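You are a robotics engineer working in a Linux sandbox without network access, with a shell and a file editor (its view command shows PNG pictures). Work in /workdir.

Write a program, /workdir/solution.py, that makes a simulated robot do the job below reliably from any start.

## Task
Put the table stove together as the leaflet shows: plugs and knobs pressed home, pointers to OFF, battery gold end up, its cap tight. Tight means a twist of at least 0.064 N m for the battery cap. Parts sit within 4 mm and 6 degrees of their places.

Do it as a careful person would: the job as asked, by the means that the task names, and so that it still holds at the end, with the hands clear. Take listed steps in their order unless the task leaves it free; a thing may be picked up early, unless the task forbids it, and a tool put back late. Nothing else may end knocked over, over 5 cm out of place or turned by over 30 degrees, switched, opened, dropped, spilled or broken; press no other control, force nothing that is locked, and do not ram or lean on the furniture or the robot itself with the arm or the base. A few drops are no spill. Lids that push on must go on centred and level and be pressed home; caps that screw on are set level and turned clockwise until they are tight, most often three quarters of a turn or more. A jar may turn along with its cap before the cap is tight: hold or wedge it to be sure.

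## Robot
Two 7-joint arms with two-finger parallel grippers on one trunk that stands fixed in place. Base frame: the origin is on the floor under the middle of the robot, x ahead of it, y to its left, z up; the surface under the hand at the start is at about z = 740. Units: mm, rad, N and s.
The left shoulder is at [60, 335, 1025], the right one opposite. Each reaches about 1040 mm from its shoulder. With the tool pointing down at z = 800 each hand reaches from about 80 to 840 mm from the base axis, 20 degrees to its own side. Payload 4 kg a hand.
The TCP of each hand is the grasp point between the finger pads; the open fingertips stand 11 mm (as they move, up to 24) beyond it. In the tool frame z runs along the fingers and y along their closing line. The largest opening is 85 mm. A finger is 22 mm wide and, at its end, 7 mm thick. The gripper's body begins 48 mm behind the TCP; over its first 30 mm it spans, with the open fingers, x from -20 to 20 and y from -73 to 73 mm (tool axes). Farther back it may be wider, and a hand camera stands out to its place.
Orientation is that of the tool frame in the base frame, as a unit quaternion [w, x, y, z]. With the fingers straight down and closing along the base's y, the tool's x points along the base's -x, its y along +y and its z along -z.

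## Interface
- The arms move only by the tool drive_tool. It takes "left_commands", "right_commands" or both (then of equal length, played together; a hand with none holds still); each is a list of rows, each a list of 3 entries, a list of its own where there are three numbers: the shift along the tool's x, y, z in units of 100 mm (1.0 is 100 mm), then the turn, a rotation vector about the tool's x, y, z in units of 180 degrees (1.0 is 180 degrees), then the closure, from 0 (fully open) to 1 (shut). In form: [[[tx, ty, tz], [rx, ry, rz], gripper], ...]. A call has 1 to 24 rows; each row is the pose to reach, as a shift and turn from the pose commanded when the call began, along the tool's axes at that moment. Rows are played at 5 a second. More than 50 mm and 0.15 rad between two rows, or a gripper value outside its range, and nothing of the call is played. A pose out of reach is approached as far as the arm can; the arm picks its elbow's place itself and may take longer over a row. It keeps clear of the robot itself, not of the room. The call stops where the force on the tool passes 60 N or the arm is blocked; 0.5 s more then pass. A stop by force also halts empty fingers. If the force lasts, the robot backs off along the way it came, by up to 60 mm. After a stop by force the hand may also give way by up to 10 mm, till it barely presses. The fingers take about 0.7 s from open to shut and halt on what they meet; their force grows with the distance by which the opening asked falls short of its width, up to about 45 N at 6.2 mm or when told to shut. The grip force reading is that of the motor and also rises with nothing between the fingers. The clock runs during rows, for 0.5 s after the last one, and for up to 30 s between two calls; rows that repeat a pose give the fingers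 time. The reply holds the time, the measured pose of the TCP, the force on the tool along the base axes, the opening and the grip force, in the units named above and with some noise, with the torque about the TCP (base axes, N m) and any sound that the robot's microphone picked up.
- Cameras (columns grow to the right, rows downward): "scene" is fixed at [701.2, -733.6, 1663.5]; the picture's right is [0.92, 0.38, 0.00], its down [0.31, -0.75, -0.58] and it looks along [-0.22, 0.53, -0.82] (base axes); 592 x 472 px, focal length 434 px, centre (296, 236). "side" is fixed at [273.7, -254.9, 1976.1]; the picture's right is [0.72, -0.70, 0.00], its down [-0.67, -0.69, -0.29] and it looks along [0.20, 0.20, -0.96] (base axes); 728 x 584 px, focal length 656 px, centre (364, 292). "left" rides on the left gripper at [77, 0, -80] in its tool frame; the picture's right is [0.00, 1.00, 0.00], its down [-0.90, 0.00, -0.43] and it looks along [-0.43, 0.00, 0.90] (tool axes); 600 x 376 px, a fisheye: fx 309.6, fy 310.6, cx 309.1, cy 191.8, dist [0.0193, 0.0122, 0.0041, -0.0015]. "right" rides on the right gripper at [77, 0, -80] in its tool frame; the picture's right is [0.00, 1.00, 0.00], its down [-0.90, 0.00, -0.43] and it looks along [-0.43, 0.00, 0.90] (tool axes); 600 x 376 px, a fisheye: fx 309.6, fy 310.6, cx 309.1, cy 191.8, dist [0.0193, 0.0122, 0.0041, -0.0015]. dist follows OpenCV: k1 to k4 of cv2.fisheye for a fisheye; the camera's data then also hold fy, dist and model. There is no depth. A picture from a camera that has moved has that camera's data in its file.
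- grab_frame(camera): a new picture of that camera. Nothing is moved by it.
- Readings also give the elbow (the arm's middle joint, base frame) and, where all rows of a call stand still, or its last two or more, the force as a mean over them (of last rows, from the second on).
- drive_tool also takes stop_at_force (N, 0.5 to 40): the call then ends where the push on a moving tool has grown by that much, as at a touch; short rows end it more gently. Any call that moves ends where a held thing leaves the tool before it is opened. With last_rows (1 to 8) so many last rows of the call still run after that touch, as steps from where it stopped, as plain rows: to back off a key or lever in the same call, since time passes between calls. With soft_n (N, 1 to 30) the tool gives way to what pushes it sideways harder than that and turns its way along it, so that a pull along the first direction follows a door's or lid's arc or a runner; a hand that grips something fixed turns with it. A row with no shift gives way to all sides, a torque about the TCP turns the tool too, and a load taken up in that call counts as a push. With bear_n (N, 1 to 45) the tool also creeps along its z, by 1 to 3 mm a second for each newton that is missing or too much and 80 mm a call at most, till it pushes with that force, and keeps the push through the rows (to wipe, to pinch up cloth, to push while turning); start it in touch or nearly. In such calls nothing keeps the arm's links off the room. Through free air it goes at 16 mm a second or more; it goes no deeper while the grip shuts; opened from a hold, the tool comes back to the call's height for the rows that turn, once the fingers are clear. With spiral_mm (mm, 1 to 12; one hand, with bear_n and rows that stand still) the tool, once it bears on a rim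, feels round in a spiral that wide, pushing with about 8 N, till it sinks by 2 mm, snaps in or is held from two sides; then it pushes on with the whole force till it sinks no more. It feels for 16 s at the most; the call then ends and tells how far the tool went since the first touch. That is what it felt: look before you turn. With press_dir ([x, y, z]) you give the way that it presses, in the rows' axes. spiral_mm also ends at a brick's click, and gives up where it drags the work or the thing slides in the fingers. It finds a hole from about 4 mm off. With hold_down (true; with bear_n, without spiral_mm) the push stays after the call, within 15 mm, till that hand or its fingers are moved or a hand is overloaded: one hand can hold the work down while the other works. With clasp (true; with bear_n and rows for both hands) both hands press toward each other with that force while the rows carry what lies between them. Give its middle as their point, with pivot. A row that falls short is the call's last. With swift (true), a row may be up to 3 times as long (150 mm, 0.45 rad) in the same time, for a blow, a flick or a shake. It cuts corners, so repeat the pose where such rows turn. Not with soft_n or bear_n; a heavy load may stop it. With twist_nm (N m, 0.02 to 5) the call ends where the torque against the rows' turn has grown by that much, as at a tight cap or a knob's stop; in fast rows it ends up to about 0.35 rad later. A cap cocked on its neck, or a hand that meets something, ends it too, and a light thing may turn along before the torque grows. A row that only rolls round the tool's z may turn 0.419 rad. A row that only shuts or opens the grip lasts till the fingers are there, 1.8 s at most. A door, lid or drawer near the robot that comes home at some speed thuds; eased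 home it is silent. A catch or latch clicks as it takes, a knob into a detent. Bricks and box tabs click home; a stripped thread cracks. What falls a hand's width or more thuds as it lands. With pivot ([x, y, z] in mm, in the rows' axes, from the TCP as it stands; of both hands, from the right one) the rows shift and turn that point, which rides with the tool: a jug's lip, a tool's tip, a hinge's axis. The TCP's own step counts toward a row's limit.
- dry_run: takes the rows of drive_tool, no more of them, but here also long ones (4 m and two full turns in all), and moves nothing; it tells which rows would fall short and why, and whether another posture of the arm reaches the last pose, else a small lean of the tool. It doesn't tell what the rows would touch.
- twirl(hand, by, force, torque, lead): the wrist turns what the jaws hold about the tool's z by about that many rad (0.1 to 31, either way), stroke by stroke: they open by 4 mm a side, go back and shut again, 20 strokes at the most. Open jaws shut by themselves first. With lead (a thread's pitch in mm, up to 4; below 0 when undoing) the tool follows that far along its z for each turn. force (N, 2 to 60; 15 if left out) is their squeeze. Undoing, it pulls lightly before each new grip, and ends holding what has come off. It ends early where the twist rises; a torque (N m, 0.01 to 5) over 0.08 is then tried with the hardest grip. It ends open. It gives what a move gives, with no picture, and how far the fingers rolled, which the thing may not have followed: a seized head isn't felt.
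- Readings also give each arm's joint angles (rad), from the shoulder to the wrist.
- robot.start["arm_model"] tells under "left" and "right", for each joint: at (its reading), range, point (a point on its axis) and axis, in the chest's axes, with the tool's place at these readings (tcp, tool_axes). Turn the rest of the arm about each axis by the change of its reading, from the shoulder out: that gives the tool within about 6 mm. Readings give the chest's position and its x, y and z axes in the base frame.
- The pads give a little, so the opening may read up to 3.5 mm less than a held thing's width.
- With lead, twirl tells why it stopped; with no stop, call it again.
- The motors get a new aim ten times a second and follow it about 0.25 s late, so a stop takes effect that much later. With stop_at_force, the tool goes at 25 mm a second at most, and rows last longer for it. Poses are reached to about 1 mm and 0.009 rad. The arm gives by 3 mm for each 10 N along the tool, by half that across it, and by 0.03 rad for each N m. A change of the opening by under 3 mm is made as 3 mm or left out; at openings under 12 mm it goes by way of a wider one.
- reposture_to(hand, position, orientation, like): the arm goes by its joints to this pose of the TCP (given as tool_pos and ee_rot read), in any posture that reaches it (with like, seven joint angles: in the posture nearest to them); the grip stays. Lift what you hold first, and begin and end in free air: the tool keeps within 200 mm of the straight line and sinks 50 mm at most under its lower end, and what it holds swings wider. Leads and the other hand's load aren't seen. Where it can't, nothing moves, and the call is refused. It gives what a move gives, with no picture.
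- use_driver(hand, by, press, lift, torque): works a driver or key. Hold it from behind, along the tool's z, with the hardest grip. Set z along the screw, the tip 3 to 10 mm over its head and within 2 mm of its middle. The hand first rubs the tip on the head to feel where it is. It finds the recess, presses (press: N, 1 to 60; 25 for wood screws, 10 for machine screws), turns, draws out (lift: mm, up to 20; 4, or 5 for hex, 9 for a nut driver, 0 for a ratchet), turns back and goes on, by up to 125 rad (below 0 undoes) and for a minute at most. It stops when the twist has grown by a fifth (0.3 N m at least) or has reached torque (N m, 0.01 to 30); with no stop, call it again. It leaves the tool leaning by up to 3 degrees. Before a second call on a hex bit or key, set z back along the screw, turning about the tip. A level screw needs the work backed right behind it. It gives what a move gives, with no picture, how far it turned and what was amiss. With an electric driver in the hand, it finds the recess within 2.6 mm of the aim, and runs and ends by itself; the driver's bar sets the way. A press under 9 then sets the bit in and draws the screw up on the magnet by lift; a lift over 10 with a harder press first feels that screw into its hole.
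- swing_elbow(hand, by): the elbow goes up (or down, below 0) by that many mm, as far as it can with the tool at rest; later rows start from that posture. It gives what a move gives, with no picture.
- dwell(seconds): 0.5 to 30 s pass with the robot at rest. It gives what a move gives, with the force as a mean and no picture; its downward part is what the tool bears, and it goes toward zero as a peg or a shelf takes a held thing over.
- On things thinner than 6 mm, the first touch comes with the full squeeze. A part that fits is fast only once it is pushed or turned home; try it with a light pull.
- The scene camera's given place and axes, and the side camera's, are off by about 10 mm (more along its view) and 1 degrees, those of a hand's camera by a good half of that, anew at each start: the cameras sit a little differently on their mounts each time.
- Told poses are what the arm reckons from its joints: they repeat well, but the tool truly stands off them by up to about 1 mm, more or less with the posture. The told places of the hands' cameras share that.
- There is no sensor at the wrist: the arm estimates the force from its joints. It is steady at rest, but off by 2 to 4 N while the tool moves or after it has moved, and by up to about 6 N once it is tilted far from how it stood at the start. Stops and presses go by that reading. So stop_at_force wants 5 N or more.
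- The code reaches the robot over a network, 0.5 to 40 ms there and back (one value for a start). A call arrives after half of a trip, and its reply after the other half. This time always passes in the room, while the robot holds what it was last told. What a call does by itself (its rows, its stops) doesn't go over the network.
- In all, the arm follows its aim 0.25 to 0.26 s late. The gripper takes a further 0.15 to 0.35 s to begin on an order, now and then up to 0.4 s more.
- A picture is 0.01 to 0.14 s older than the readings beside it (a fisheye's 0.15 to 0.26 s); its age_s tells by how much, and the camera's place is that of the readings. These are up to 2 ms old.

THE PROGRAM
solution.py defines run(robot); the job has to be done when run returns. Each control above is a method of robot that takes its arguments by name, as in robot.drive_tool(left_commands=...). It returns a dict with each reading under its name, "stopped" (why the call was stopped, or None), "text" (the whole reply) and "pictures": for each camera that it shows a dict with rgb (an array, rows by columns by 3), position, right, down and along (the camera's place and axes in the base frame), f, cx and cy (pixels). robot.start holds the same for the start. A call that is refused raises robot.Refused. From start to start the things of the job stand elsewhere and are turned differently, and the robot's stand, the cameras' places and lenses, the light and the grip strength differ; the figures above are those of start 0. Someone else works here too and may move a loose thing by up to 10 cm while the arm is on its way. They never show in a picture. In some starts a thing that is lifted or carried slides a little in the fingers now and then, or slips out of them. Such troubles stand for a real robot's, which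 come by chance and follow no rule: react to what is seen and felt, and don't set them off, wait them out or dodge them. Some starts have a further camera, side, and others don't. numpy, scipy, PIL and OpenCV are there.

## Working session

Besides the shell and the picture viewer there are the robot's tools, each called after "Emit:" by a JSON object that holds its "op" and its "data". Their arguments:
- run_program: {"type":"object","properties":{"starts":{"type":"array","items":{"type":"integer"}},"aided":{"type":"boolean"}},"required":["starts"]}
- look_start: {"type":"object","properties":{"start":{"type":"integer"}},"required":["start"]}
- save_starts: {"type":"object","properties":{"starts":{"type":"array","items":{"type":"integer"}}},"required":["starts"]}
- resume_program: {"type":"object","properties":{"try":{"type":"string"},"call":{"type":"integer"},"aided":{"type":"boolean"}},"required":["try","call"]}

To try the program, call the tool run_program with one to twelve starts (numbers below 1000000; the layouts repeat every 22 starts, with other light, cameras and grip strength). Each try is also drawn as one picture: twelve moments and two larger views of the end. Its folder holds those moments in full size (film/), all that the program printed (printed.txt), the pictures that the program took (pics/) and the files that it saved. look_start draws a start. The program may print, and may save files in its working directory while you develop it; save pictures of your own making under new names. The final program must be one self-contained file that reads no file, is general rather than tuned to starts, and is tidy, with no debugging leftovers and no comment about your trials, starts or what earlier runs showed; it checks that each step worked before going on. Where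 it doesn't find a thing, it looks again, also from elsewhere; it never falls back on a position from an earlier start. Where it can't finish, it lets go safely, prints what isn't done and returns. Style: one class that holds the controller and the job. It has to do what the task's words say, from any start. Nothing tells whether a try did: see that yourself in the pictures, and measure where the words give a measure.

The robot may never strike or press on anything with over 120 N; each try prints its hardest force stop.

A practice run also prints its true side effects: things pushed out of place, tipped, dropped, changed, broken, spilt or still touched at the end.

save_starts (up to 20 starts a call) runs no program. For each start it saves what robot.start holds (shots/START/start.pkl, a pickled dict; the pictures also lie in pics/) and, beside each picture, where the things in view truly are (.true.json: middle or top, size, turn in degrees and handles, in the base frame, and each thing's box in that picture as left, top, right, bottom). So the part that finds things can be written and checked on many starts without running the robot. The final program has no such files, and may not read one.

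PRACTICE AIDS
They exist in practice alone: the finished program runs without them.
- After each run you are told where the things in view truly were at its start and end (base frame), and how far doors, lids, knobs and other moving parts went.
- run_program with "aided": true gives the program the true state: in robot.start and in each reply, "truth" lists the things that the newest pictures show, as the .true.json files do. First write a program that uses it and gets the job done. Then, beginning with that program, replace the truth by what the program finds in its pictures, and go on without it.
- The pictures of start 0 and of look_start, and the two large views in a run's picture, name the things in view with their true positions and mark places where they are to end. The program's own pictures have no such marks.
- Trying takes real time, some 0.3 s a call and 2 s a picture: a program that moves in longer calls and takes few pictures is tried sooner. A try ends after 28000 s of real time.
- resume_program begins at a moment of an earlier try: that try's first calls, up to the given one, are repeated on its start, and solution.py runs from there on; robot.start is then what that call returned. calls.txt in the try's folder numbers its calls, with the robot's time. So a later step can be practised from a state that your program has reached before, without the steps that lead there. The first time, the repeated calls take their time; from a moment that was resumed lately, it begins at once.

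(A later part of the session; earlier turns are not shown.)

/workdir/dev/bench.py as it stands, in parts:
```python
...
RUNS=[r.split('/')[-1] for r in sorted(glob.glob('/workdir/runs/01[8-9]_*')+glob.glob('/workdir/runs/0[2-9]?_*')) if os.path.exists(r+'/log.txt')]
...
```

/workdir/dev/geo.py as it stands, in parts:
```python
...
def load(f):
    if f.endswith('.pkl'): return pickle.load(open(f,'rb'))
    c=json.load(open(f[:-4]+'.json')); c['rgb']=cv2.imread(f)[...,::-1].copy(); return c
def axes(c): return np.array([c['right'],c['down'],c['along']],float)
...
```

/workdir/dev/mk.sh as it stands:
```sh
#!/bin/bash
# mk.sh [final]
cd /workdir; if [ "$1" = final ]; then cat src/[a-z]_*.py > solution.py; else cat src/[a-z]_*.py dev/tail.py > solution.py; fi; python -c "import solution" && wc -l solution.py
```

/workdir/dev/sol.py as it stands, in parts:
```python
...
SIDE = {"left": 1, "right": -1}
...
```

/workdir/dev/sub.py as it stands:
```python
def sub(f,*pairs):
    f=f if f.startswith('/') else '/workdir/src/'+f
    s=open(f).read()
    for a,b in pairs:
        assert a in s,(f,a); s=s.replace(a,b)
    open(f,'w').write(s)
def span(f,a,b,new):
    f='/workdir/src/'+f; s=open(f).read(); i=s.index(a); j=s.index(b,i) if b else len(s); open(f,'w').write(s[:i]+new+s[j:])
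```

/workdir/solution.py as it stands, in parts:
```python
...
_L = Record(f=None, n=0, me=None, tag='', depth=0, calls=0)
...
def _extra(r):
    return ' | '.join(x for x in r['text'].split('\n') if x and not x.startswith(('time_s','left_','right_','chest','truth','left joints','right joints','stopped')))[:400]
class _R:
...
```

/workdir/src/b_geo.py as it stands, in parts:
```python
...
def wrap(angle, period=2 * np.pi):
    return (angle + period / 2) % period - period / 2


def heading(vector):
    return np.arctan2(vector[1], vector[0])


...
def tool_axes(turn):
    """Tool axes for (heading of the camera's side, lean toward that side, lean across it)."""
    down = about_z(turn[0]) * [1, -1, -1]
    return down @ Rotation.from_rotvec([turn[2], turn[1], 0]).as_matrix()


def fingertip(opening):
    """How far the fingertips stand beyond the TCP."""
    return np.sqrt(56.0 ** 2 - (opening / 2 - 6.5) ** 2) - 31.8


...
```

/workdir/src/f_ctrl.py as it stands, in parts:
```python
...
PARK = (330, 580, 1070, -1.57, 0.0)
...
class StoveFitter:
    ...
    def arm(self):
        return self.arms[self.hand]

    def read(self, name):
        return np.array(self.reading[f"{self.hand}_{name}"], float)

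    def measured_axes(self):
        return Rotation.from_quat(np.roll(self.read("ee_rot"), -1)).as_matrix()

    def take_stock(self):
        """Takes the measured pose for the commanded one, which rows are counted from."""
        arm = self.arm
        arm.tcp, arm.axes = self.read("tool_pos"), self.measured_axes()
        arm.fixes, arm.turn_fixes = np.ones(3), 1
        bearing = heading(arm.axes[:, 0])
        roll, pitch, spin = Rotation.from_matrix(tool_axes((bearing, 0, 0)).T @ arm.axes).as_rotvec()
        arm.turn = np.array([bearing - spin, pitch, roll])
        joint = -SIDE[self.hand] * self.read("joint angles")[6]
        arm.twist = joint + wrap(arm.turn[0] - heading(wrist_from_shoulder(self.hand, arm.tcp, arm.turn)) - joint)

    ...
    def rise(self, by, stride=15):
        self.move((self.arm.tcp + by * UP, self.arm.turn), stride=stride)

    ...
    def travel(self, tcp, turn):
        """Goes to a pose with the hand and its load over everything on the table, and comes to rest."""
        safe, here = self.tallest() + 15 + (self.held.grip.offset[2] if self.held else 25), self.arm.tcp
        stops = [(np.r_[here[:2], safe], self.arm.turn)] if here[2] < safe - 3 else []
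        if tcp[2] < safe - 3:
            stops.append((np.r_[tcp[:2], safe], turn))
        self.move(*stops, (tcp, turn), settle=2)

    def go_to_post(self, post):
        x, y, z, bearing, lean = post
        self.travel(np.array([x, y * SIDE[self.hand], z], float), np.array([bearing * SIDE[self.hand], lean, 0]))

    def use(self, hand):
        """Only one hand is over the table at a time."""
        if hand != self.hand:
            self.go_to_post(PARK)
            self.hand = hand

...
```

```bash
cd /workdir/dev; python - <<'E'
from bench import *
s=pickle.load(open('/workdir/shots/0/start.pkl','rb'))
m=s['arm_model']['right']; print(m['at'],m['axis'],m['point'][:2])
for run in '020_start14',:
  for f in sorted(glob.glob(f'/workdir/runs/{run}/v*right*.pkl'))[10::2]:
    r=pickle.load(open(f,'rb'))['read']; print(f.split('/')[-1][:22],np.array(r['right_joint angles']),np.array(r['right_elbow']).round(),np.array(r['right_tool_pos']).round())
for f in sorted(glob.glob(f'/workdir/runs/019_start12/v03[2-5]*.pkl')):
    r=pickle.load(open(f,'rb'))['read']; print(f.split('/')[-1][:22],np.array(r['left_joint angles']),np.array(r['left_elbow']).round(),np.array(r['left_tool_pos']).round())
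for run in RUNS[12:]:
    Q=np.array([[r[h+'_joint angles'] for h in SIDE] for r in [pickle.load(open(f,'rb'))['read'] for f in sorted(glob.glob(f'/workdir/runs/{run}/v*.pkl'))]])
    print(run,Q[:,:,0].min(0),Q[:,:,0].max(0),end='; ')
E
```

```text
[-0.16109, 0.31468, -0.7854, 1.51948, 0.22393, 1.39958, 2.50385] [[0.0, 0.0, 1.0], [0.1603, 0.9871, 0.0], [-0.3055, 0.0496, -0.9509], [-0.5504, 0.8057, 0.2188], [-0.7917, -0.5869, 0.1697], [-0.5955, 0.8034, 0.0001], [-0.0005, -0.0005, 1.0]] [[60.0, -330.0, -128.4], [59.1, -335.3, 0.0]]
v017_right_near-batter [ 0.44  0.94 -0.23  1.05  0.2   1.17  1.59] [ 369. -192. 1275.] [597. -10. 845.]
v029_right_approach-si [ 0.19  1.22  0.3   0.63 -0.29  1.12  0.  ] [ 449. -262. 1169.] [ 815. -253.  786.]
v031_right_near-simmer [ 0.09  1.24  0.26  0.04 -0.25  1.74 -0.08] [ 457. -302. 1161.] [ 797. -272.  945.]
v033_right_approach-sp [ 0.87  0.53 -0.02  1.81  0.02  0.8   0.15] [ 201. -170. 1388.] [336.   9. 859.]
v035_right_far-sparkpl [ 0.95  0.49  0.01  1.39 -0.01  1.26  0.1 ] [ 181. -171. 1395.] [353.  75. 990.]
v037_right_near-sparkp [ 1.24  0.72  0.3   1.52 -0.25  0.94 -1.02] [ 155.  -69. 1341.] [312. 131. 845.]
v049_right_approach-sm [ 3.05 -1.21  2.44  0.84  0.71  1.17 -0.19] [ 452. -347. 1177.] [ 751. -206.  778.]
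v051_right_near-smallc [ 3.06 -1.2   1.65  0.51  1.33  1.77 -0.18] [ 450. -351. 1182.] [ 746. -214.  968.]
v053_right_approach-sm [ 3.06 -1.29  1.59  1.01  1.5   1.62 -1.16] [ 463. -351. 1145.] [ 703. -111.  888.]
v055_right_approach-kn [ 2.45 -1.3   1.23  2.48  1.14  1.56 -0.68] [ 377. -580. 1142.] [ 293. -278.  835.]
v057_right_far-knob.pk [ 2.45 -1.04  0.95  2.12  0.79  1.73 -0.49] [ 342. -553. 1243.] [ 308. -244.  990.]
v059_right_near-knob.p [ 2.5  -0.91  1.47  2.5   1.07  1.11 -1.8 ] [ 329. -519. 1288.] [ 271. -240.  845.]
v061_right_approach-th [ 3.06 -1.29  1.55  1.33  1.5   1.64 -1.51] [ 462. -351. 1149.] [615. -68. 879.]
v081_right_search-chro [ 2.62 -1.14  1.64  0.33  1.09  1.98  1.64] [ 395. -509. 1206.] [ 680. -480. 1030.]
v083_right_search-chro [ 3.06 -0.92  1.66  1.42  1.15  1.77 -2.2 ] [ 391. -344. 1284.] [ 521. -110. 1000.]
v085_right_search-chro [ 2.31 -0.67  1.31  1.86  0.54  1.28  0.46] [ 241. -512. 1358.] [ 371. -150. 1040.]
v032_left_approach-dri [-3.06 -0.69 -1.71  2.2  -0.92  1.36  1.35] [ 330.  295. 1345.] [318. 459. 885.]
v033_left_approach-dri [-3.06 -0.95 -1.49  2.18 -1.02  1.63  1.52] [ 404.  292. 1265.] [323. 470. 881.]
v034_left_approach-dri [-2.43 -1.41 -1.2   1.82 -0.95  1.81  0.22] [ 368.   50. 1086.] [395. 382. 886.]
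v035_left_approach-dri [-2.47 -1.49 -1.48  1.76 -1.12  1.63  0.07] [ 382.   60. 1054.] [434. 391. 781.]
019_start12 [-3.06 -1.22] [0.78 1.24]; 019_start13 [-1.06 -1.17] [1.12 1.71]; 019_start14 [-1.72 -0.89] [0.68 1.25]; 019_start15 [-1.27 -1.16] [0.95 1.07]; 019_start16 [-1.04 -1.2 ] [1.07 1.23]; 019_start18 [-1.72 -0.67] [0.91 1.57]; 019_start19 [-1.1  -1.21] [0.95 1.02]; 019_start20 [-1.17 -0.82] [1.22 1.38]; 019_start21 [-1.56 -1.34] [0.8  1.02]; 019_start22 [-1.61 -0.93] [0.93 1.27]; 019_start3 [-1.23 -0.67] [1.13 1.11]; 019_start7 [-0.71 -1.68] [1.16 0.73]; 020_start14 [-1.4  -0.89] [3.06 3.06]; 020_start15 [-1.05 -1.02] [1.52 1.24]; 020_start19 [-0.91 -0.8 ] [1.2  3.06]; 
```

```bash
cd /workdir/dev
cat > ed.py <<'E'
from sub import *
sub('b_geo.py',('''def fingertip(''','''def turn_of(axes):
    """The heading and leans that give these tool axes."""
    _, _, z, w = Rotation.from_matrix(axes * [1, -1, -1]).as_quat()
    bearing = wrap(2 * np.arctan2(z, w))
    roll, pitch, _ = Rotation.from_matrix(tool_axes((bearing, 0, 0)).T @ axes).as_rotvec()
    return np.array([bearing, pitch, roll])


def fingertip('''))
span('f_ctrl.py','        bearing = heading(arm.axes[:, 0])','        joint = ','''        arm.turn = turn_of(arm.axes)
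''')
sub('f_ctrl.py',('''    def use(self, hand):''','''    def unwind(self):
        """Brings the shoulder back if it has gone over backward, where its first joint soon runs out."""
        swing, lift = self.read("joint angles")[:2]
        if lift < 0 or abs(swing) > 2.3:
            self.go_to_post(PARK)
            like = [0.0, 0.5, 0.0, 1.5, 0.0, 1.2, self.read("joint angles")[6]]
            self.reading = self.robot.reposture_to(hand=self.hand, position=self.read("tool_pos").tolist(),
                                                   orientation=self.read("ee_rot").tolist(), like=like)
            self.take_stock()

    def use(self, hand):'''))
E
python ed.py; ./mk.sh; cat >> ../solution.py <<'E'

def run(robot):
    _L.f = open('log.txt', 'w'); me = _L.me = StoveFitter(_R(robot)); me.hand = 'right'
    q = lambda t: print(t, me.hand, me.read('joint angles'), me.read('tool_pos'), _extra(me.reading)[:150])
    q('start'); me.rise(100); me.go_to_post(PARK); q('park')
    try: me.unwind(); q('unwound')
    except Exception as e: print(repr(e)[:300])
    for h in 'right', 'left':
        me.hand = h; s = SIDE[h]
        for turn in (-s*1.57, 1.57, 0), (s*1.57, -1.57, 0), (s*1.57, -.78, 0), (0, 0, -s*1.57), (0, .4, -s*1.5):
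            try:
                me.travel(np.array([480., 20*s, 1000]), np.array(turn, float)); q('%s z%s' % (turn, me.measured_axes()[:, 2])); me.take_stock(); me.go_to_post(PARK); q('  park')
            except Exception as e: print(repr(e)[:300])
E
grep -n '^[0-9]* 300.7' ../runs/020_start14/calls.txt
```

```text
1310 solution.py
191:191 300.7 s drive_tool
```

Emit:
{"op": "resume_program", "data": {"try": "020_start14", "call": 191}}

```text
start 14: the program ran to its end; ended at 415 s after 28 calls; force stops 0; side effects: stove big knob on the floor; stove cell on the floor; picture: runs/021_start14/film.png
truly, at the start (base frame, mm): table stove middle [534.0, 26.0, 789.0], turned -88.0 degrees; burner throat middle [757.0, 194.0, 754.0], turned 113.0 degrees; drip tray middle [371.0, 425.0, 746.0], turned -157.0 degrees; big burner head middle [737.0, 86.0, 751.0], turned 76.0 degrees; big burner cap middle [666.0, 346.0, 746.0], turned 33.0 degrees; round pan rest middle [621.0, 562.0, 772.0], turned 44.0 degrees; chrome knob ring middle [344.0, 223.0, 743.0], turned 2.0 degrees; burner throat middle [727.0, -46.0, 754.0], turned -79.0 degrees; drip tray middle [434.0, -343.0, 746.0], turned -86.0 degrees; small burner head middle [755.0, -118.0, 751.0], turned -20.0 degrees; small burner cap middle [753.0, -205.0, 746.0], turned -97.0 degrees; round pan rest middle [649.0, -371.0, 772.0], turned -160.0 degrees; chrome knob ring middle [328.0, -124.0, 743.0], turned 61.0 degrees; simmer cap middle [819.0, -253.0, 749.0], turned -13.0 degrees; ignition battery middle [298.0, 175.0, 765.0], turned -108.0 degrees; spark plug middle [355.0, 79.0, 770.0], turned -92.0 degrees
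truly, at the end (base frame, mm): table stove middle [534.0, 26.0, 789.0], turned -88.0 degrees; burner throat middle [830.0, 159.0, 754.0], turned 122.0 degrees; drip tray middle [371.0, 425.0, 746.0], turned -157.0 degrees; big burner head middle [737.0, 86.0, 751.0], turned 76.0 degrees; big burner cap middle [666.0, 346.0, 746.0], turned 33.0 degrees; round pan rest middle [621.0, 562.0, 772.0], turned 44.0 degrees; chrome knob ring middle [344.0, 223.0, 743.0], turned 2.0 degrees; burner throat middle [727.0, -46.0, 754.0], turned -79.0 degrees; drip tray middle [434.0, -343.0, 746.0], turned -86.0 degrees; small burner head middle [755.0, -118.0, 751.0], turned -20.0 degrees; small burner cap middle [855.0, -168.0, 748.0], turned -95.0 degrees; round pan rest middle [649.0, -371.0, 772.0], turned -160.0 degrees; chrome knob ring middle [326.0, -115.0, 743.0], turned 62.0 degrees; simmer cap middle [883.0, -292.0, 749.0], turned 112.0 degrees; ignition battery middle [573.0, 20.0, 7.0], turned 62.0 degrees; spark plug middle [350.0, 125.0, 744.0], turned -176.0 degrees
16] [ 716.4 -117.9  864.9] right hand out of reach, approached as far as the arm can: row 2 (row 2: joint 1 at its end (1 is at the shoulder); short by 4.0 mm and 0.0 rad)
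park right [ 1.6  -1.08  0.96  1.66  0.95  2.05  1.14] [ 328.6 -580.1 1068.6] 
unwound right [-1.03  0.16 -0.33  1.62  0.05  1.37  2.26] [ 330.1 -579.7 1069. ] 
(1.57, 1.57, 0) z[0. 1. 0.] right [-0.54  1.09 -0.83  1.94 -1.25  0.91  2.72] [478.8 -20.5 999.3] 
  park right [-1.02  0.16 -0.33  1.62  0.05  1.38  2.26] [ 330.7 -579.2 1070.5] 
(-1.57, -1.57, 0) z[-0.71  0.04 -0.7 ] right [-0.14  0.73 -0.38  1.17  0.04  2.05 -0.3 ] [ 408.1 -289.9 1035.6] right hand out of reach, approached as far as the arm can: row 16 (row 16: joint 6 at its end (1 is at the shoulder); short by 21.0 mm and 0.122 rad)
  park right [-1.47  0.24 -0.91  1.6   0.19  1.39  2.12] [ 329.7 -580.5 1069.9] 
(-1.57, -0.78, 0) z[-0.    0.7  -0.71] right [-0.02  0.46 -0.33  1.77 -0.82  0.89 -1.31] [479.1 -20.4 999.8] 
  park right [-1.46  0.23 -0.89  1.61  0.18  1.39  2.12] [ 329.2 -579.8 1070. ] 
(0, 0, 1.57) z[-0.  1. -0.] right [-0.56  1.12 -0.88  1.93 -1.21  0.87  1.11] [479.9 -19.9 999.2] 
  park right [-1.5   0.25 -0.94  1.61  0.21  1.39  2.1 ] [ 328.9 -579.8 1069.8] 
(0, 0.4, 1.5) z[ 0.26  0.96 -0.02] right [-0.63  1.14 -0.99  2.2  -1.81  0.69  1.97] [ 480.7  -20.3 1000.3] 
  park right [-1.41  0.23 -0.83  1.6   0.17  1.39  2.13] [ 331.1 -580.5 1069.5] 
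(-1.57, 1.57, 0) z[ 0. -1.  0.] left [ 2.35 -1.58  1.68  1.98 -0.19  0.39  1.84] [ 481.9   20.3 1002. ] 
  park left [ 1.3  -0.46  1.59  1.66  0.47  1.48  1.81] [ 329.3  579.8 1069.5] 
(1.57, -1.57, 0) z[-0.72 -0.05 -0.69] left [ 2.9  -0.74  2.66  1.2   0.09  2.05 -0.32] [ 407.4  287.9 1034.8] left hand out of reach, approached as far as the arm can: row 16 (row 16: joint 6 at its end (1 is at the shoulder); short by 18.0 mm and 0.105 rad)
  park left [ 1.31 -0.52  1.54  1.66  0.51  1.51  1.75] [ 329.4  579.9 1068.3] 
(1.57, -0.78, 0) z[-0.   -0.7  -0.71] left [ 2.79 -0.53  2.38  1.79 -0.57  0.78 -1.48] [ 479.5   20.  1000.9] 
  park left [ 1.34 -0.61  1.44  1.66  0.61  1.58  1.64] [ 329.6  579.9 1069.4] 
(0, 0, -1.57) z[-0. -1. -0.] left [ 2.39 -1.38  1.9   1.98 -0.78  0.53  0.81] [480.5  19.8 999.6] 
  park left [ 1.33 -0.59  1.46  1.66  0.58  1.56  1.67] [ 329.1  580.2 1068.3] 
(0, 0.4, -1.5) z[ 0.26 -0.97 -0.02] left [ 2.32 -1.73  1.56  2.25 -0.75 -0.17  1.13] [ 481.    19.8 1000.3] 
  park left [ 1.35 -0.65  1.4   1.66  0.64  1.61  1.6 ] [ 329.   580.7 1068.9]
```

```bash
cd /workdir && wc -l src/* && cat dev/mk.sh
```

```text
   23 src/a_head.py
  193 src/b_geo.py
  108 src/c_kinds.py
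  210 src/d_find.py
  150 src/e_plan.py
  263 src/f_ctrl.py
  300 src/g_job.py
 1247 total
#!/bin/bash
# mk.sh [final]
cd /workdir; if [ "$1" = final ]; then cat src/[a-z]_*.py > solution.py; else cat src/[a-z]_*.py dev/tail.py > solution.py; fi; python -c "import solution" && wc -l solution.py
```

```bash
cd /workdir && cat src/a_head.py src/b_geo.py src/c_kinds.py
```

```text
"""Puts the table stove together as its leaflet shows.

The hand cameras survey the table and are calibrated on the fingers and the stove. Each part is found by
fitting its outline, looked at again before it is taken and above its seat, set down by feel, and checked.
Lengths are in mm, angles in rad, forces in N.
"""
from types import SimpleNamespace as Record

import cv2
import numpy as np
from scipy.spatial.transform import Rotation

TABLE = 740.0
TOP = TABLE + 62.0                      # the stove's top
UP = np.array([0.0, 0.0, 1.0])
SIDE = {"left": 1, "right": -1}
SHOULDER = {hand: np.array([60.0, 330.0 * side, 1025.0]) for hand, side in SIDE.items()}

# Log RGB to lightness, warmth and redness; a tone weighs these to tell a thing from what lies round it.
TONES = np.array([[1 / 3, 1, 1], [1 / 3, 0, -1], [1 / 3, -1, 0]], np.float32)
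DARK, BLACK, LIGHT, WARM = (-1.0, 0.0, 0.0), (-1.0, -1.2, 0.0), (1.0, 0.0, 0.0), (0.0, 1.0, 0.0)
GREY, PALE, GOLD, ANY = (0.0, -3.0, 0.0), (0.8, -2.0, 0.0), (0.5, 1.0, 0.0), (0.0, 0.0, 0.0)


# ---------------------------------------------------------------- geometry

def wrap(angle, period=2 * np.pi):
    return (angle + period / 2) % period - period / 2


def heading(vector):
    return np.arctan2(vector[1], vector[0])


def unit(vector):
    return vector / (np.linalg.norm(vector, axis=-1, keepdims=True) + 1e-9)


def level(angle):
    """The level unit vector(s) of that heading."""
    return np.stack([np.cos(angle), np.sin(angle), np.zeros_like(angle)], -1)


def about_z(angle):
    c, s = np.cos(angle), np.sin(angle)
    return np.array([[c, -s, 0], [s, c, 0], [0, 0, 1]])


def placed(points, pose):
    """Points of a thing's own frame, when it stands at pose (x, y, z of its foot, yaw)."""
    return np.asarray(points, float) @ about_z(pose[3]).T + pose[:3]


def tool_axes(turn):
    """Tool axes for (heading of the camera's side, lean toward that side, lean across it)."""
    down = about_z(turn[0]) * [1, -1, -1]
    return down @ Rotation.from_rotvec([turn[2], turn[1], 0]).as_matrix()


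def turn_of(axes):
    """The heading and leans that give these tool axes."""
    _, _, z, w = Rotation.from_matrix(axes * [1, -1, -1]).as_quat()
    bearing = wrap(2 * np.arctan2(z, w))
    roll, pitch, _ = Rotation.from_matrix(tool_axes((bearing, 0, 0)).T @ axes).as_rotvec()
    return np.array([bearing, pitch, roll])


def fingertip(opening):
    """How far the fingertips stand beyond the TCP."""
    return np.sqrt(56.0 ** 2 - (opening / 2 - 6.5) ** 2) - 31.8


def solve(residuals, x, scale):
    """One Gauss-Newton step that gives little weight to residuals beyond scale."""
    r = residuals(x)
    jac = np.stack([(residuals(x + 1e-3 * e) - r) / 1e-3 for e in np.eye(len(x))], 1)
    step = np.zeros(len(x))
    for _ in range(8):
        weighted = jac.T / (1 + ((r + jac @ step) / scale) ** 2)
        step = -np.linalg.solve(weighted @ jac + 1e-2 * np.eye(len(x)), weighted @ r)
    return x + step


# ---------------------------------------------------------------- cameras

def camera_axes(picture):
    return np.array([picture["right"], picture["down"], picture["along"]], float)


def make_view(picture, hand, tcp, tool, opening, lever):
    """A hand camera's picture with its geometry and the part of it that the fingers leave free.
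    lever: from the TCP to the camera, in the camera's axes."""
    axes = camera_axes(picture)
    view = Record(hand=hand, tcp=tcp, tool=tool, opening=opening,
                  colour=cv2.GaussianBlur(picture["rgb"].astype(np.float32), (0, 0), 0.7) + 16,
                  focal=np.array([picture["f"], picture["fy"]]), centre=np.array([picture["cx"], picture["cy"]]),
                  dist=np.r_[np.array(picture["dist"])[::-1], 1.0], told_place=tcp + lever @ axes, told_axes=axes)
    return mask_fingers(mounted(view, np.zeros(6)), margin=12)


def mounted(view, mount, offset=0.0):
    """The view with its camera shifted (mm) and turned (0.01 rad) on its mount."""
    axes = Rotation.from_rotvec(mount[3:] / 100).as_matrix() @ view.told_axes
    return Record(**{**vars(view), "axes": axes, "place": view.told_place + mount[:3] @ view.told_axes + offset})


def project(view, points):
    local = (points - view.place) @ view.axes.T
    radius = np.hypot(local[..., 0], local[..., 1]) + 1e-9
    angle = np.minimum(np.arctan2(radius, local[..., 2]), 1.5)
    return view.centre + view.focal * local[..., :2] * (angle * np.polyval(view.dist, angle ** 2) / radius)[..., None]


def sample(image, pixels):
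    """Values of an image at a 2-D array of pixels; 0 outside it."""
    return cv2.remap(image, pixels.astype(np.float32), None, cv2.INTER_LINEAR)


def masked(view, solids):
    """The view without the pixels that these convex solids (arrays of corners) cover."""
    free = view.free.copy()
    for corners in solids:
        cv2.fillConvexPoly(free, cv2.convexHull(project(view, corners).astype(np.int32)), 0)
    return Record(**{**vars(view), "free": free})


def box_points(xs, ys, zs):
    return np.stack(np.meshgrid(xs, ys, zs), -1).reshape(-1, 3).astype(float)


def mask_fingers(view, margin=1.0):
    view.free = np.zeros(view.colour.shape[:2], np.float32)
    view.free[3:-3, 3:-3] = 1
    inner, tip = view.opening / 2 - margin, fingertip(view.opening) + margin
    finger = box_points([-11 - margin, 11 + margin], [inner, inner + 8 + 2 * margin], [tip - 45, tip])
    links = box_points([-16 - margin, 16 + margin], [inner, inner + 45], [-70, tip - 36])
    return masked(view, [solid * [1, side, 1] @ view.tool.T + view.tcp
                         for solid in (finger, links) for side in (1, -1)])


# ---------------------------------------------------------------- outlines
# An outline is an array of rows: point, tangent and tone. Seen from above, its inside is on the tangent's left.

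def edges(points, tangents, tone):
    return np.hstack(np.broadcast_arrays(points, tangents, np.array([tone])))


def line(start, end, tone, count=6):
    start, span = np.array(start, float), np.subtract(end, start)
    return edges(start + (np.arange(count)[:, None] + 0.5) / count * span, unit(span), tone)


def rectangle(x0, x1, y0, y1, z, tone, pitch=5.0):
    corners = np.array([[x0, y0, z], [x1, y0, z], [x1, y1, z], [x0, y1, z]])
    return np.vstack([line(a, b, tone, int(np.ceil(np.linalg.norm(b - a) / pitch)))
                      for a, b in zip(corners, np.roll(corners, -1, 0))])


def circle(radius, z, tone):
    """A level circle; with a negative radius it is a hole, and the tone lies round it."""
    angles = np.linspace(0, 2 * np.pi, int(20 + abs(radius) / 2), endpoint=False)
    return edges(abs(radius) * level(angles) + z * UP, np.sign(radius) * level(angles + np.pi / 2), tone)


def facing(rim, eye):
    """For each point of a circle, whether an upright wall there faces the eye."""
    return ((eye - rim[:, :3]) * np.cross(rim[:, 3:6], UP)).sum(1) > 0


def flanks(radius, z0, z1, tone, eye):
    """The two straight sides of an upright cylinder's silhouette."""
    away = np.hypot(eye[0], eye[1])
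    count = int((z1 - z0) * away / np.linalg.norm(eye) / 2) if away > radius else 0
    half = np.arccos(radius / max(away, radius))
    a, b = radius * level(heading(eye) + half), radius * level(heading(eye) - half)
    return np.vstack([line(a + z0 * UP, a + z1 * UP, tone, count), line(b + z1 * UP, b + z0 * UP, tone, count)])


def drum(radius, z0, z1, tone, eye):
    """The silhouette of an upright cylinder."""
    foot, top = circle(radius, z0, tone), circle(radius, z1, tone)
    return np.vstack([foot[facing(foot, eye)], top[~facing(top, eye)], flanks(radius, z0, z1, tone, eye)])


def moved(outline, pose):
    return np.hstack([placed(outline[:, :3], pose), outline[:, 3:6] @ about_z(pose[3]).T, outline[:, 6:]])


def seen_from(view, pose):
    """The camera's place in the frame of a thing at that pose."""
    return (view.place - pose[:3]) @ about_z(pose[3])


def match(view, outline, reach):
    """Looks across each outline point, reach pixels each way, for an edge of its tone."""
    pixels = project(view, outline[:, :3])
    along = project(view, outline[:, :3] + 0.1 * outline[:, 3:6]) - pixels
    inward = unit(along[:, ::-1] * [1, -1])
    steps = np.arange(-reach - 1.5, reach + 1.6, 0.5)
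    across = pixels[:, None] + inward[:, None] * steps[:, None]
    colour = sample(view.colour, across) + 1
    change = (colour[:, 4:] - colour[:, :-4]) / colour.mean(1, keepdims=True) @ TONES
    tone = outline[:, None, 6:]
    rise = np.where(tone.any(2), (change * tone).sum(2), np.linalg.norm(change * [1.5, 2.0, 0.0], axis=2))
    middle, steps = rise[:, 1:-1], steps[3:-3]
    peaks = np.clip(middle, 0, None) * (middle >= rise[:, :-2]) * (middle >= rise[:, 2:])
    rows, best = np.arange(len(pixels)), np.argmax(peaks * np.exp(-0.5 * (steps / reach) ** 2), 1)
    before, at, after = rise[rows, best], rise[rows, best + 1], rise[rows, best + 2]
    offset = steps[best] + 0.25 * np.clip((before - after) / (before - 2 * at + after - 1e-6), -1, 1)
    visible = sample(view.free, across).min(1) > 0.99
    return Record(pixels=pixels + inward * offset[:, None], inward=inward, offset=offset, visible=visible,
                  weight=visible * np.clip((peaks[rows, best] - 0.04) / 0.12, 0, 1))


def misfit(view, points, found):
    return found.weight * ((project(view, points) - found.pixels) * found.inward).sum(1)


# ---------------------------------------------------------------- the stove and its parts

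def bore(radius, z0, z1, tone, eye):
    """What is seen of the edge of a shallow hole right through a thing of that tone."""
    foot, top = circle(-radius, z0, tone), circle(-radius, z1, tone)
    return np.vstack([foot[facing(foot, eye)], top[~facing(top, eye)]])


def head_outline(radius):
    hole = circle(11.3, 23, DARK)
    return lambda eye: [drum(radius, 11.5, 23, WARM, eye), hole[facing(hole, eye)][::2]]


def rest_outline(eye):
    prong = np.vstack([line([40, -3, 60], [76, -3, 60], DARK), line([76, 3, 60], [40, 3, 60], DARK)])
    prongs = np.vstack([moved(prong, [0, 0, 0, np.pi / 4 + k * np.pi / 2]) for k in range(4)])
    prongs[:, 2] = np.where(facing(prongs, eye), 54, 64)
    return [drum(84, 0, 7, DARK, eye), bore(77, 0, 7, DARK, eye), prongs]


def ring_outline(eye):
    top = circle(21, 7, ANY)
    return [top[~facing(top, eye)], circle(-11.5, 7, ANY)]


def knob_outline(eye):
    return [drum(18, 0, 12, BLACK, eye), rectangle(1, 15, -1.7, 1.7, 28, LIGHT, pitch=1.7)]


def block_outline(eye):
    return [rectangle(-20, 20, -60, 60, 20, ANY, pitch=7), moved(circle(8.2, 20, DARK), [0, -40, 0, 0])]


def kind(radius, height, outline, hole=0.0, look=None, period=None, width=None, tips=None):
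    """look: class, band of radii and height by which it shows from above. period: of its yaw, if that matters.
    width: between the jaws. tips: height of the fingertips over its foot when it is held."""
    return Record(radius=radius, height=height, outline=outline, hole=hole, look=look, period=period,
                  width=width or 2 * radius, tips=tips)


KINDS = {
    "jet": kind(8.5, 15, lambda eye: [drum(8.5, 0, 15, WARM, eye)]),
    "hole": kind(4.9, 0, lambda eye: [circle(4.9, 0, DARK)]),
    "collar": kind(10.6, 6, lambda eye: [drum(10.6, 0, 5.5, DARK, eye)]),
    "stem": kind(3, 15, lambda eye: [drum(2.8, 7, 14.5, GOLD, eye)]),
    "tube": kind(10.6, 36, lambda eye: [drum(10.6, 0, 36, DARK, eye)]),
    "block": kind(63, 20, block_outline, look=("red", 0, 20, 20), period=2 * np.pi),
    "throat": kind(19, 28, lambda eye: [circle(18.8, 28, ANY), circle(-15.6, 28, PALE)],
                   look=("grey", 14, 19, 28), tips=10),
    "spark plug": kind(4, 50, lambda eye: [drum(4, 0, 44, ANY, eye)], tips=31),
    "drip tray": kind(75, 13, lambda eye: [circle(75, 13, GREY), circle(71, 13, ANY), circle(-50, 1, GREY)], hole=50,
                      look=("grey", 50, 75, 8), width=4.4, tips=5.5),
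    "big head": kind(35, 23, head_outline(35), look=("warm", 11, 35, 21), tips=10),
    "small head": kind(27, 23, head_outline(27), look=("warm", 11, 27, 21), tips=10),
    "big cap": kind(34, 13, lambda eye: [drum(34, 6.3, 13, BLACK, eye)], look=("dark", 0, 34, 11), tips=7.5),
    "small cap": kind(26, 13, lambda eye: [drum(26, 6.3, 13, BLACK, eye)], look=("dark", 0, 26, 11), tips=7.5),
    "simmer cap": kind(14, 18, lambda eye: [drum(14, 10, 18, WARM, eye)], look=("warm", 0, 14, 16), tips=11),
    "pan rest": kind(84, 64, rest_outline, hole=77, look=("dark", 77, 84, 4), period=np.pi / 2, width=6, tips=49),
    "chrome ring": kind(23, 7, ring_outline, look=("grey", 12, 22, 7), tips=-0.5),
    "knob": kind(18, 28, knob_outline, look=("dark", 0, 18, 10), period=2 * np.pi, width=12, tips=14.5),
    "battery": kind(7, 50, lambda eye: [drum(7, 0, 49, WARM, eye)], look=("warm", 0, 7, 25), tips=38),
    "battery cap": kind(15, 16, lambda eye: [drum(15, 0, 16, BLACK, eye)], look=("dark", 0, 15, 10), tips=4),
}

# Places on the stove's top, in its frame: x away from the robot, y to the left.
STOVE_HALF = np.array([130.0, 230.0])
FITTINGS = [("jet", 30, 120), ("jet", 30, -120), ("hole", 72, 120), ("hole", 72, -120),
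            ("collar", -98, 45), ("collar", -98, -45), ("stem", -98, 45), ("stem", -98, -45), ("tube", -95, -180)]
BLOCK_HALF = np.array([20.0, 60.0])
PLUGS_IN_BLOCK = [(0, 40, 5), (0, 0, 5)]
THREAD = 5.7                            # how far the battery cap goes down as it is screwed on


def step(name, x, y, seat, entry, onto):
    """seat: height of the part's foot over the stove's top when it is home. entry: where it first meets its seat."""
    return Record(name=name, place=np.array([x, y, seat], float), entry=TOP + entry, onto=onto)


LEAFLET = [
    step("throat", 30, 120, 0, 15, "jet"), step("throat", 30, -120, 0, 15, "jet"),
    step("spark plug", 72, -120, -18, 0, "hole"), step("spark plug", 72, 120, -18, 0, "hole"),
    step("drip tray", 30, 120, 0, 4, "throat"), step("drip tray", 30, -120, 0, 4, "throat"),
    step("big head", 30, 120, 17, 28, "throat"), step("small head", 30, -120, 17, 28, "throat"),
    step("big cap", 30, 120, 34, 40, "big head"), step("small cap", 30, -120, 34, 40, "small head"),
    step("simmer cap", 30, 120, 37, 47, "big cap"),
    step("pan rest", 30, 120, 0, 13, "big cap"), step("pan rest", 30, -120, 0, 13, "small cap"),
    step("chrome ring", -98, -45, 0, 5.5, "collar"), step("chrome ring", -98, 45, 0, 5.5, "collar"),
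    step("knob", -98, 45, 7, 15, "stem"), step("knob", -98, -45, 7, 15, "stem"),
    step("battery", -95, -180, -18, 36, "tube"),
    step("battery cap", -95, -180, 30, 36, "tube"),
]


def stove_outline(eye):
    rim = rectangle(-STOVE_HALF[0], STOVE_HALF[0], -STOVE_HALF[1], STOVE_HALF[1], 0, GREY, pitch=15)
    return [rim] + [moved(piece, [x, y, 0, 0]) for name, x, y in FITTINGS
                    for piece in KINDS[name].outline(eye - [x, y, 0])]


def finger_outline(view):
    tip, halves = fingertip(view.opening), []
    for side in (1, -1):
        y = side * view.opening / 2
        half = np.vstack([line([9, y, tip], [-9, y, tip], DARK, 8), line([-11, y, tip - 2], [-11, y, tip - 30], DARK, 10)])
        halves.append(edges(half[:, :3] @ view.tool.T + view.tcp, side * half[:, 3:6] @ view.tool.T, DARK))
    return np.vstack(halves)
```

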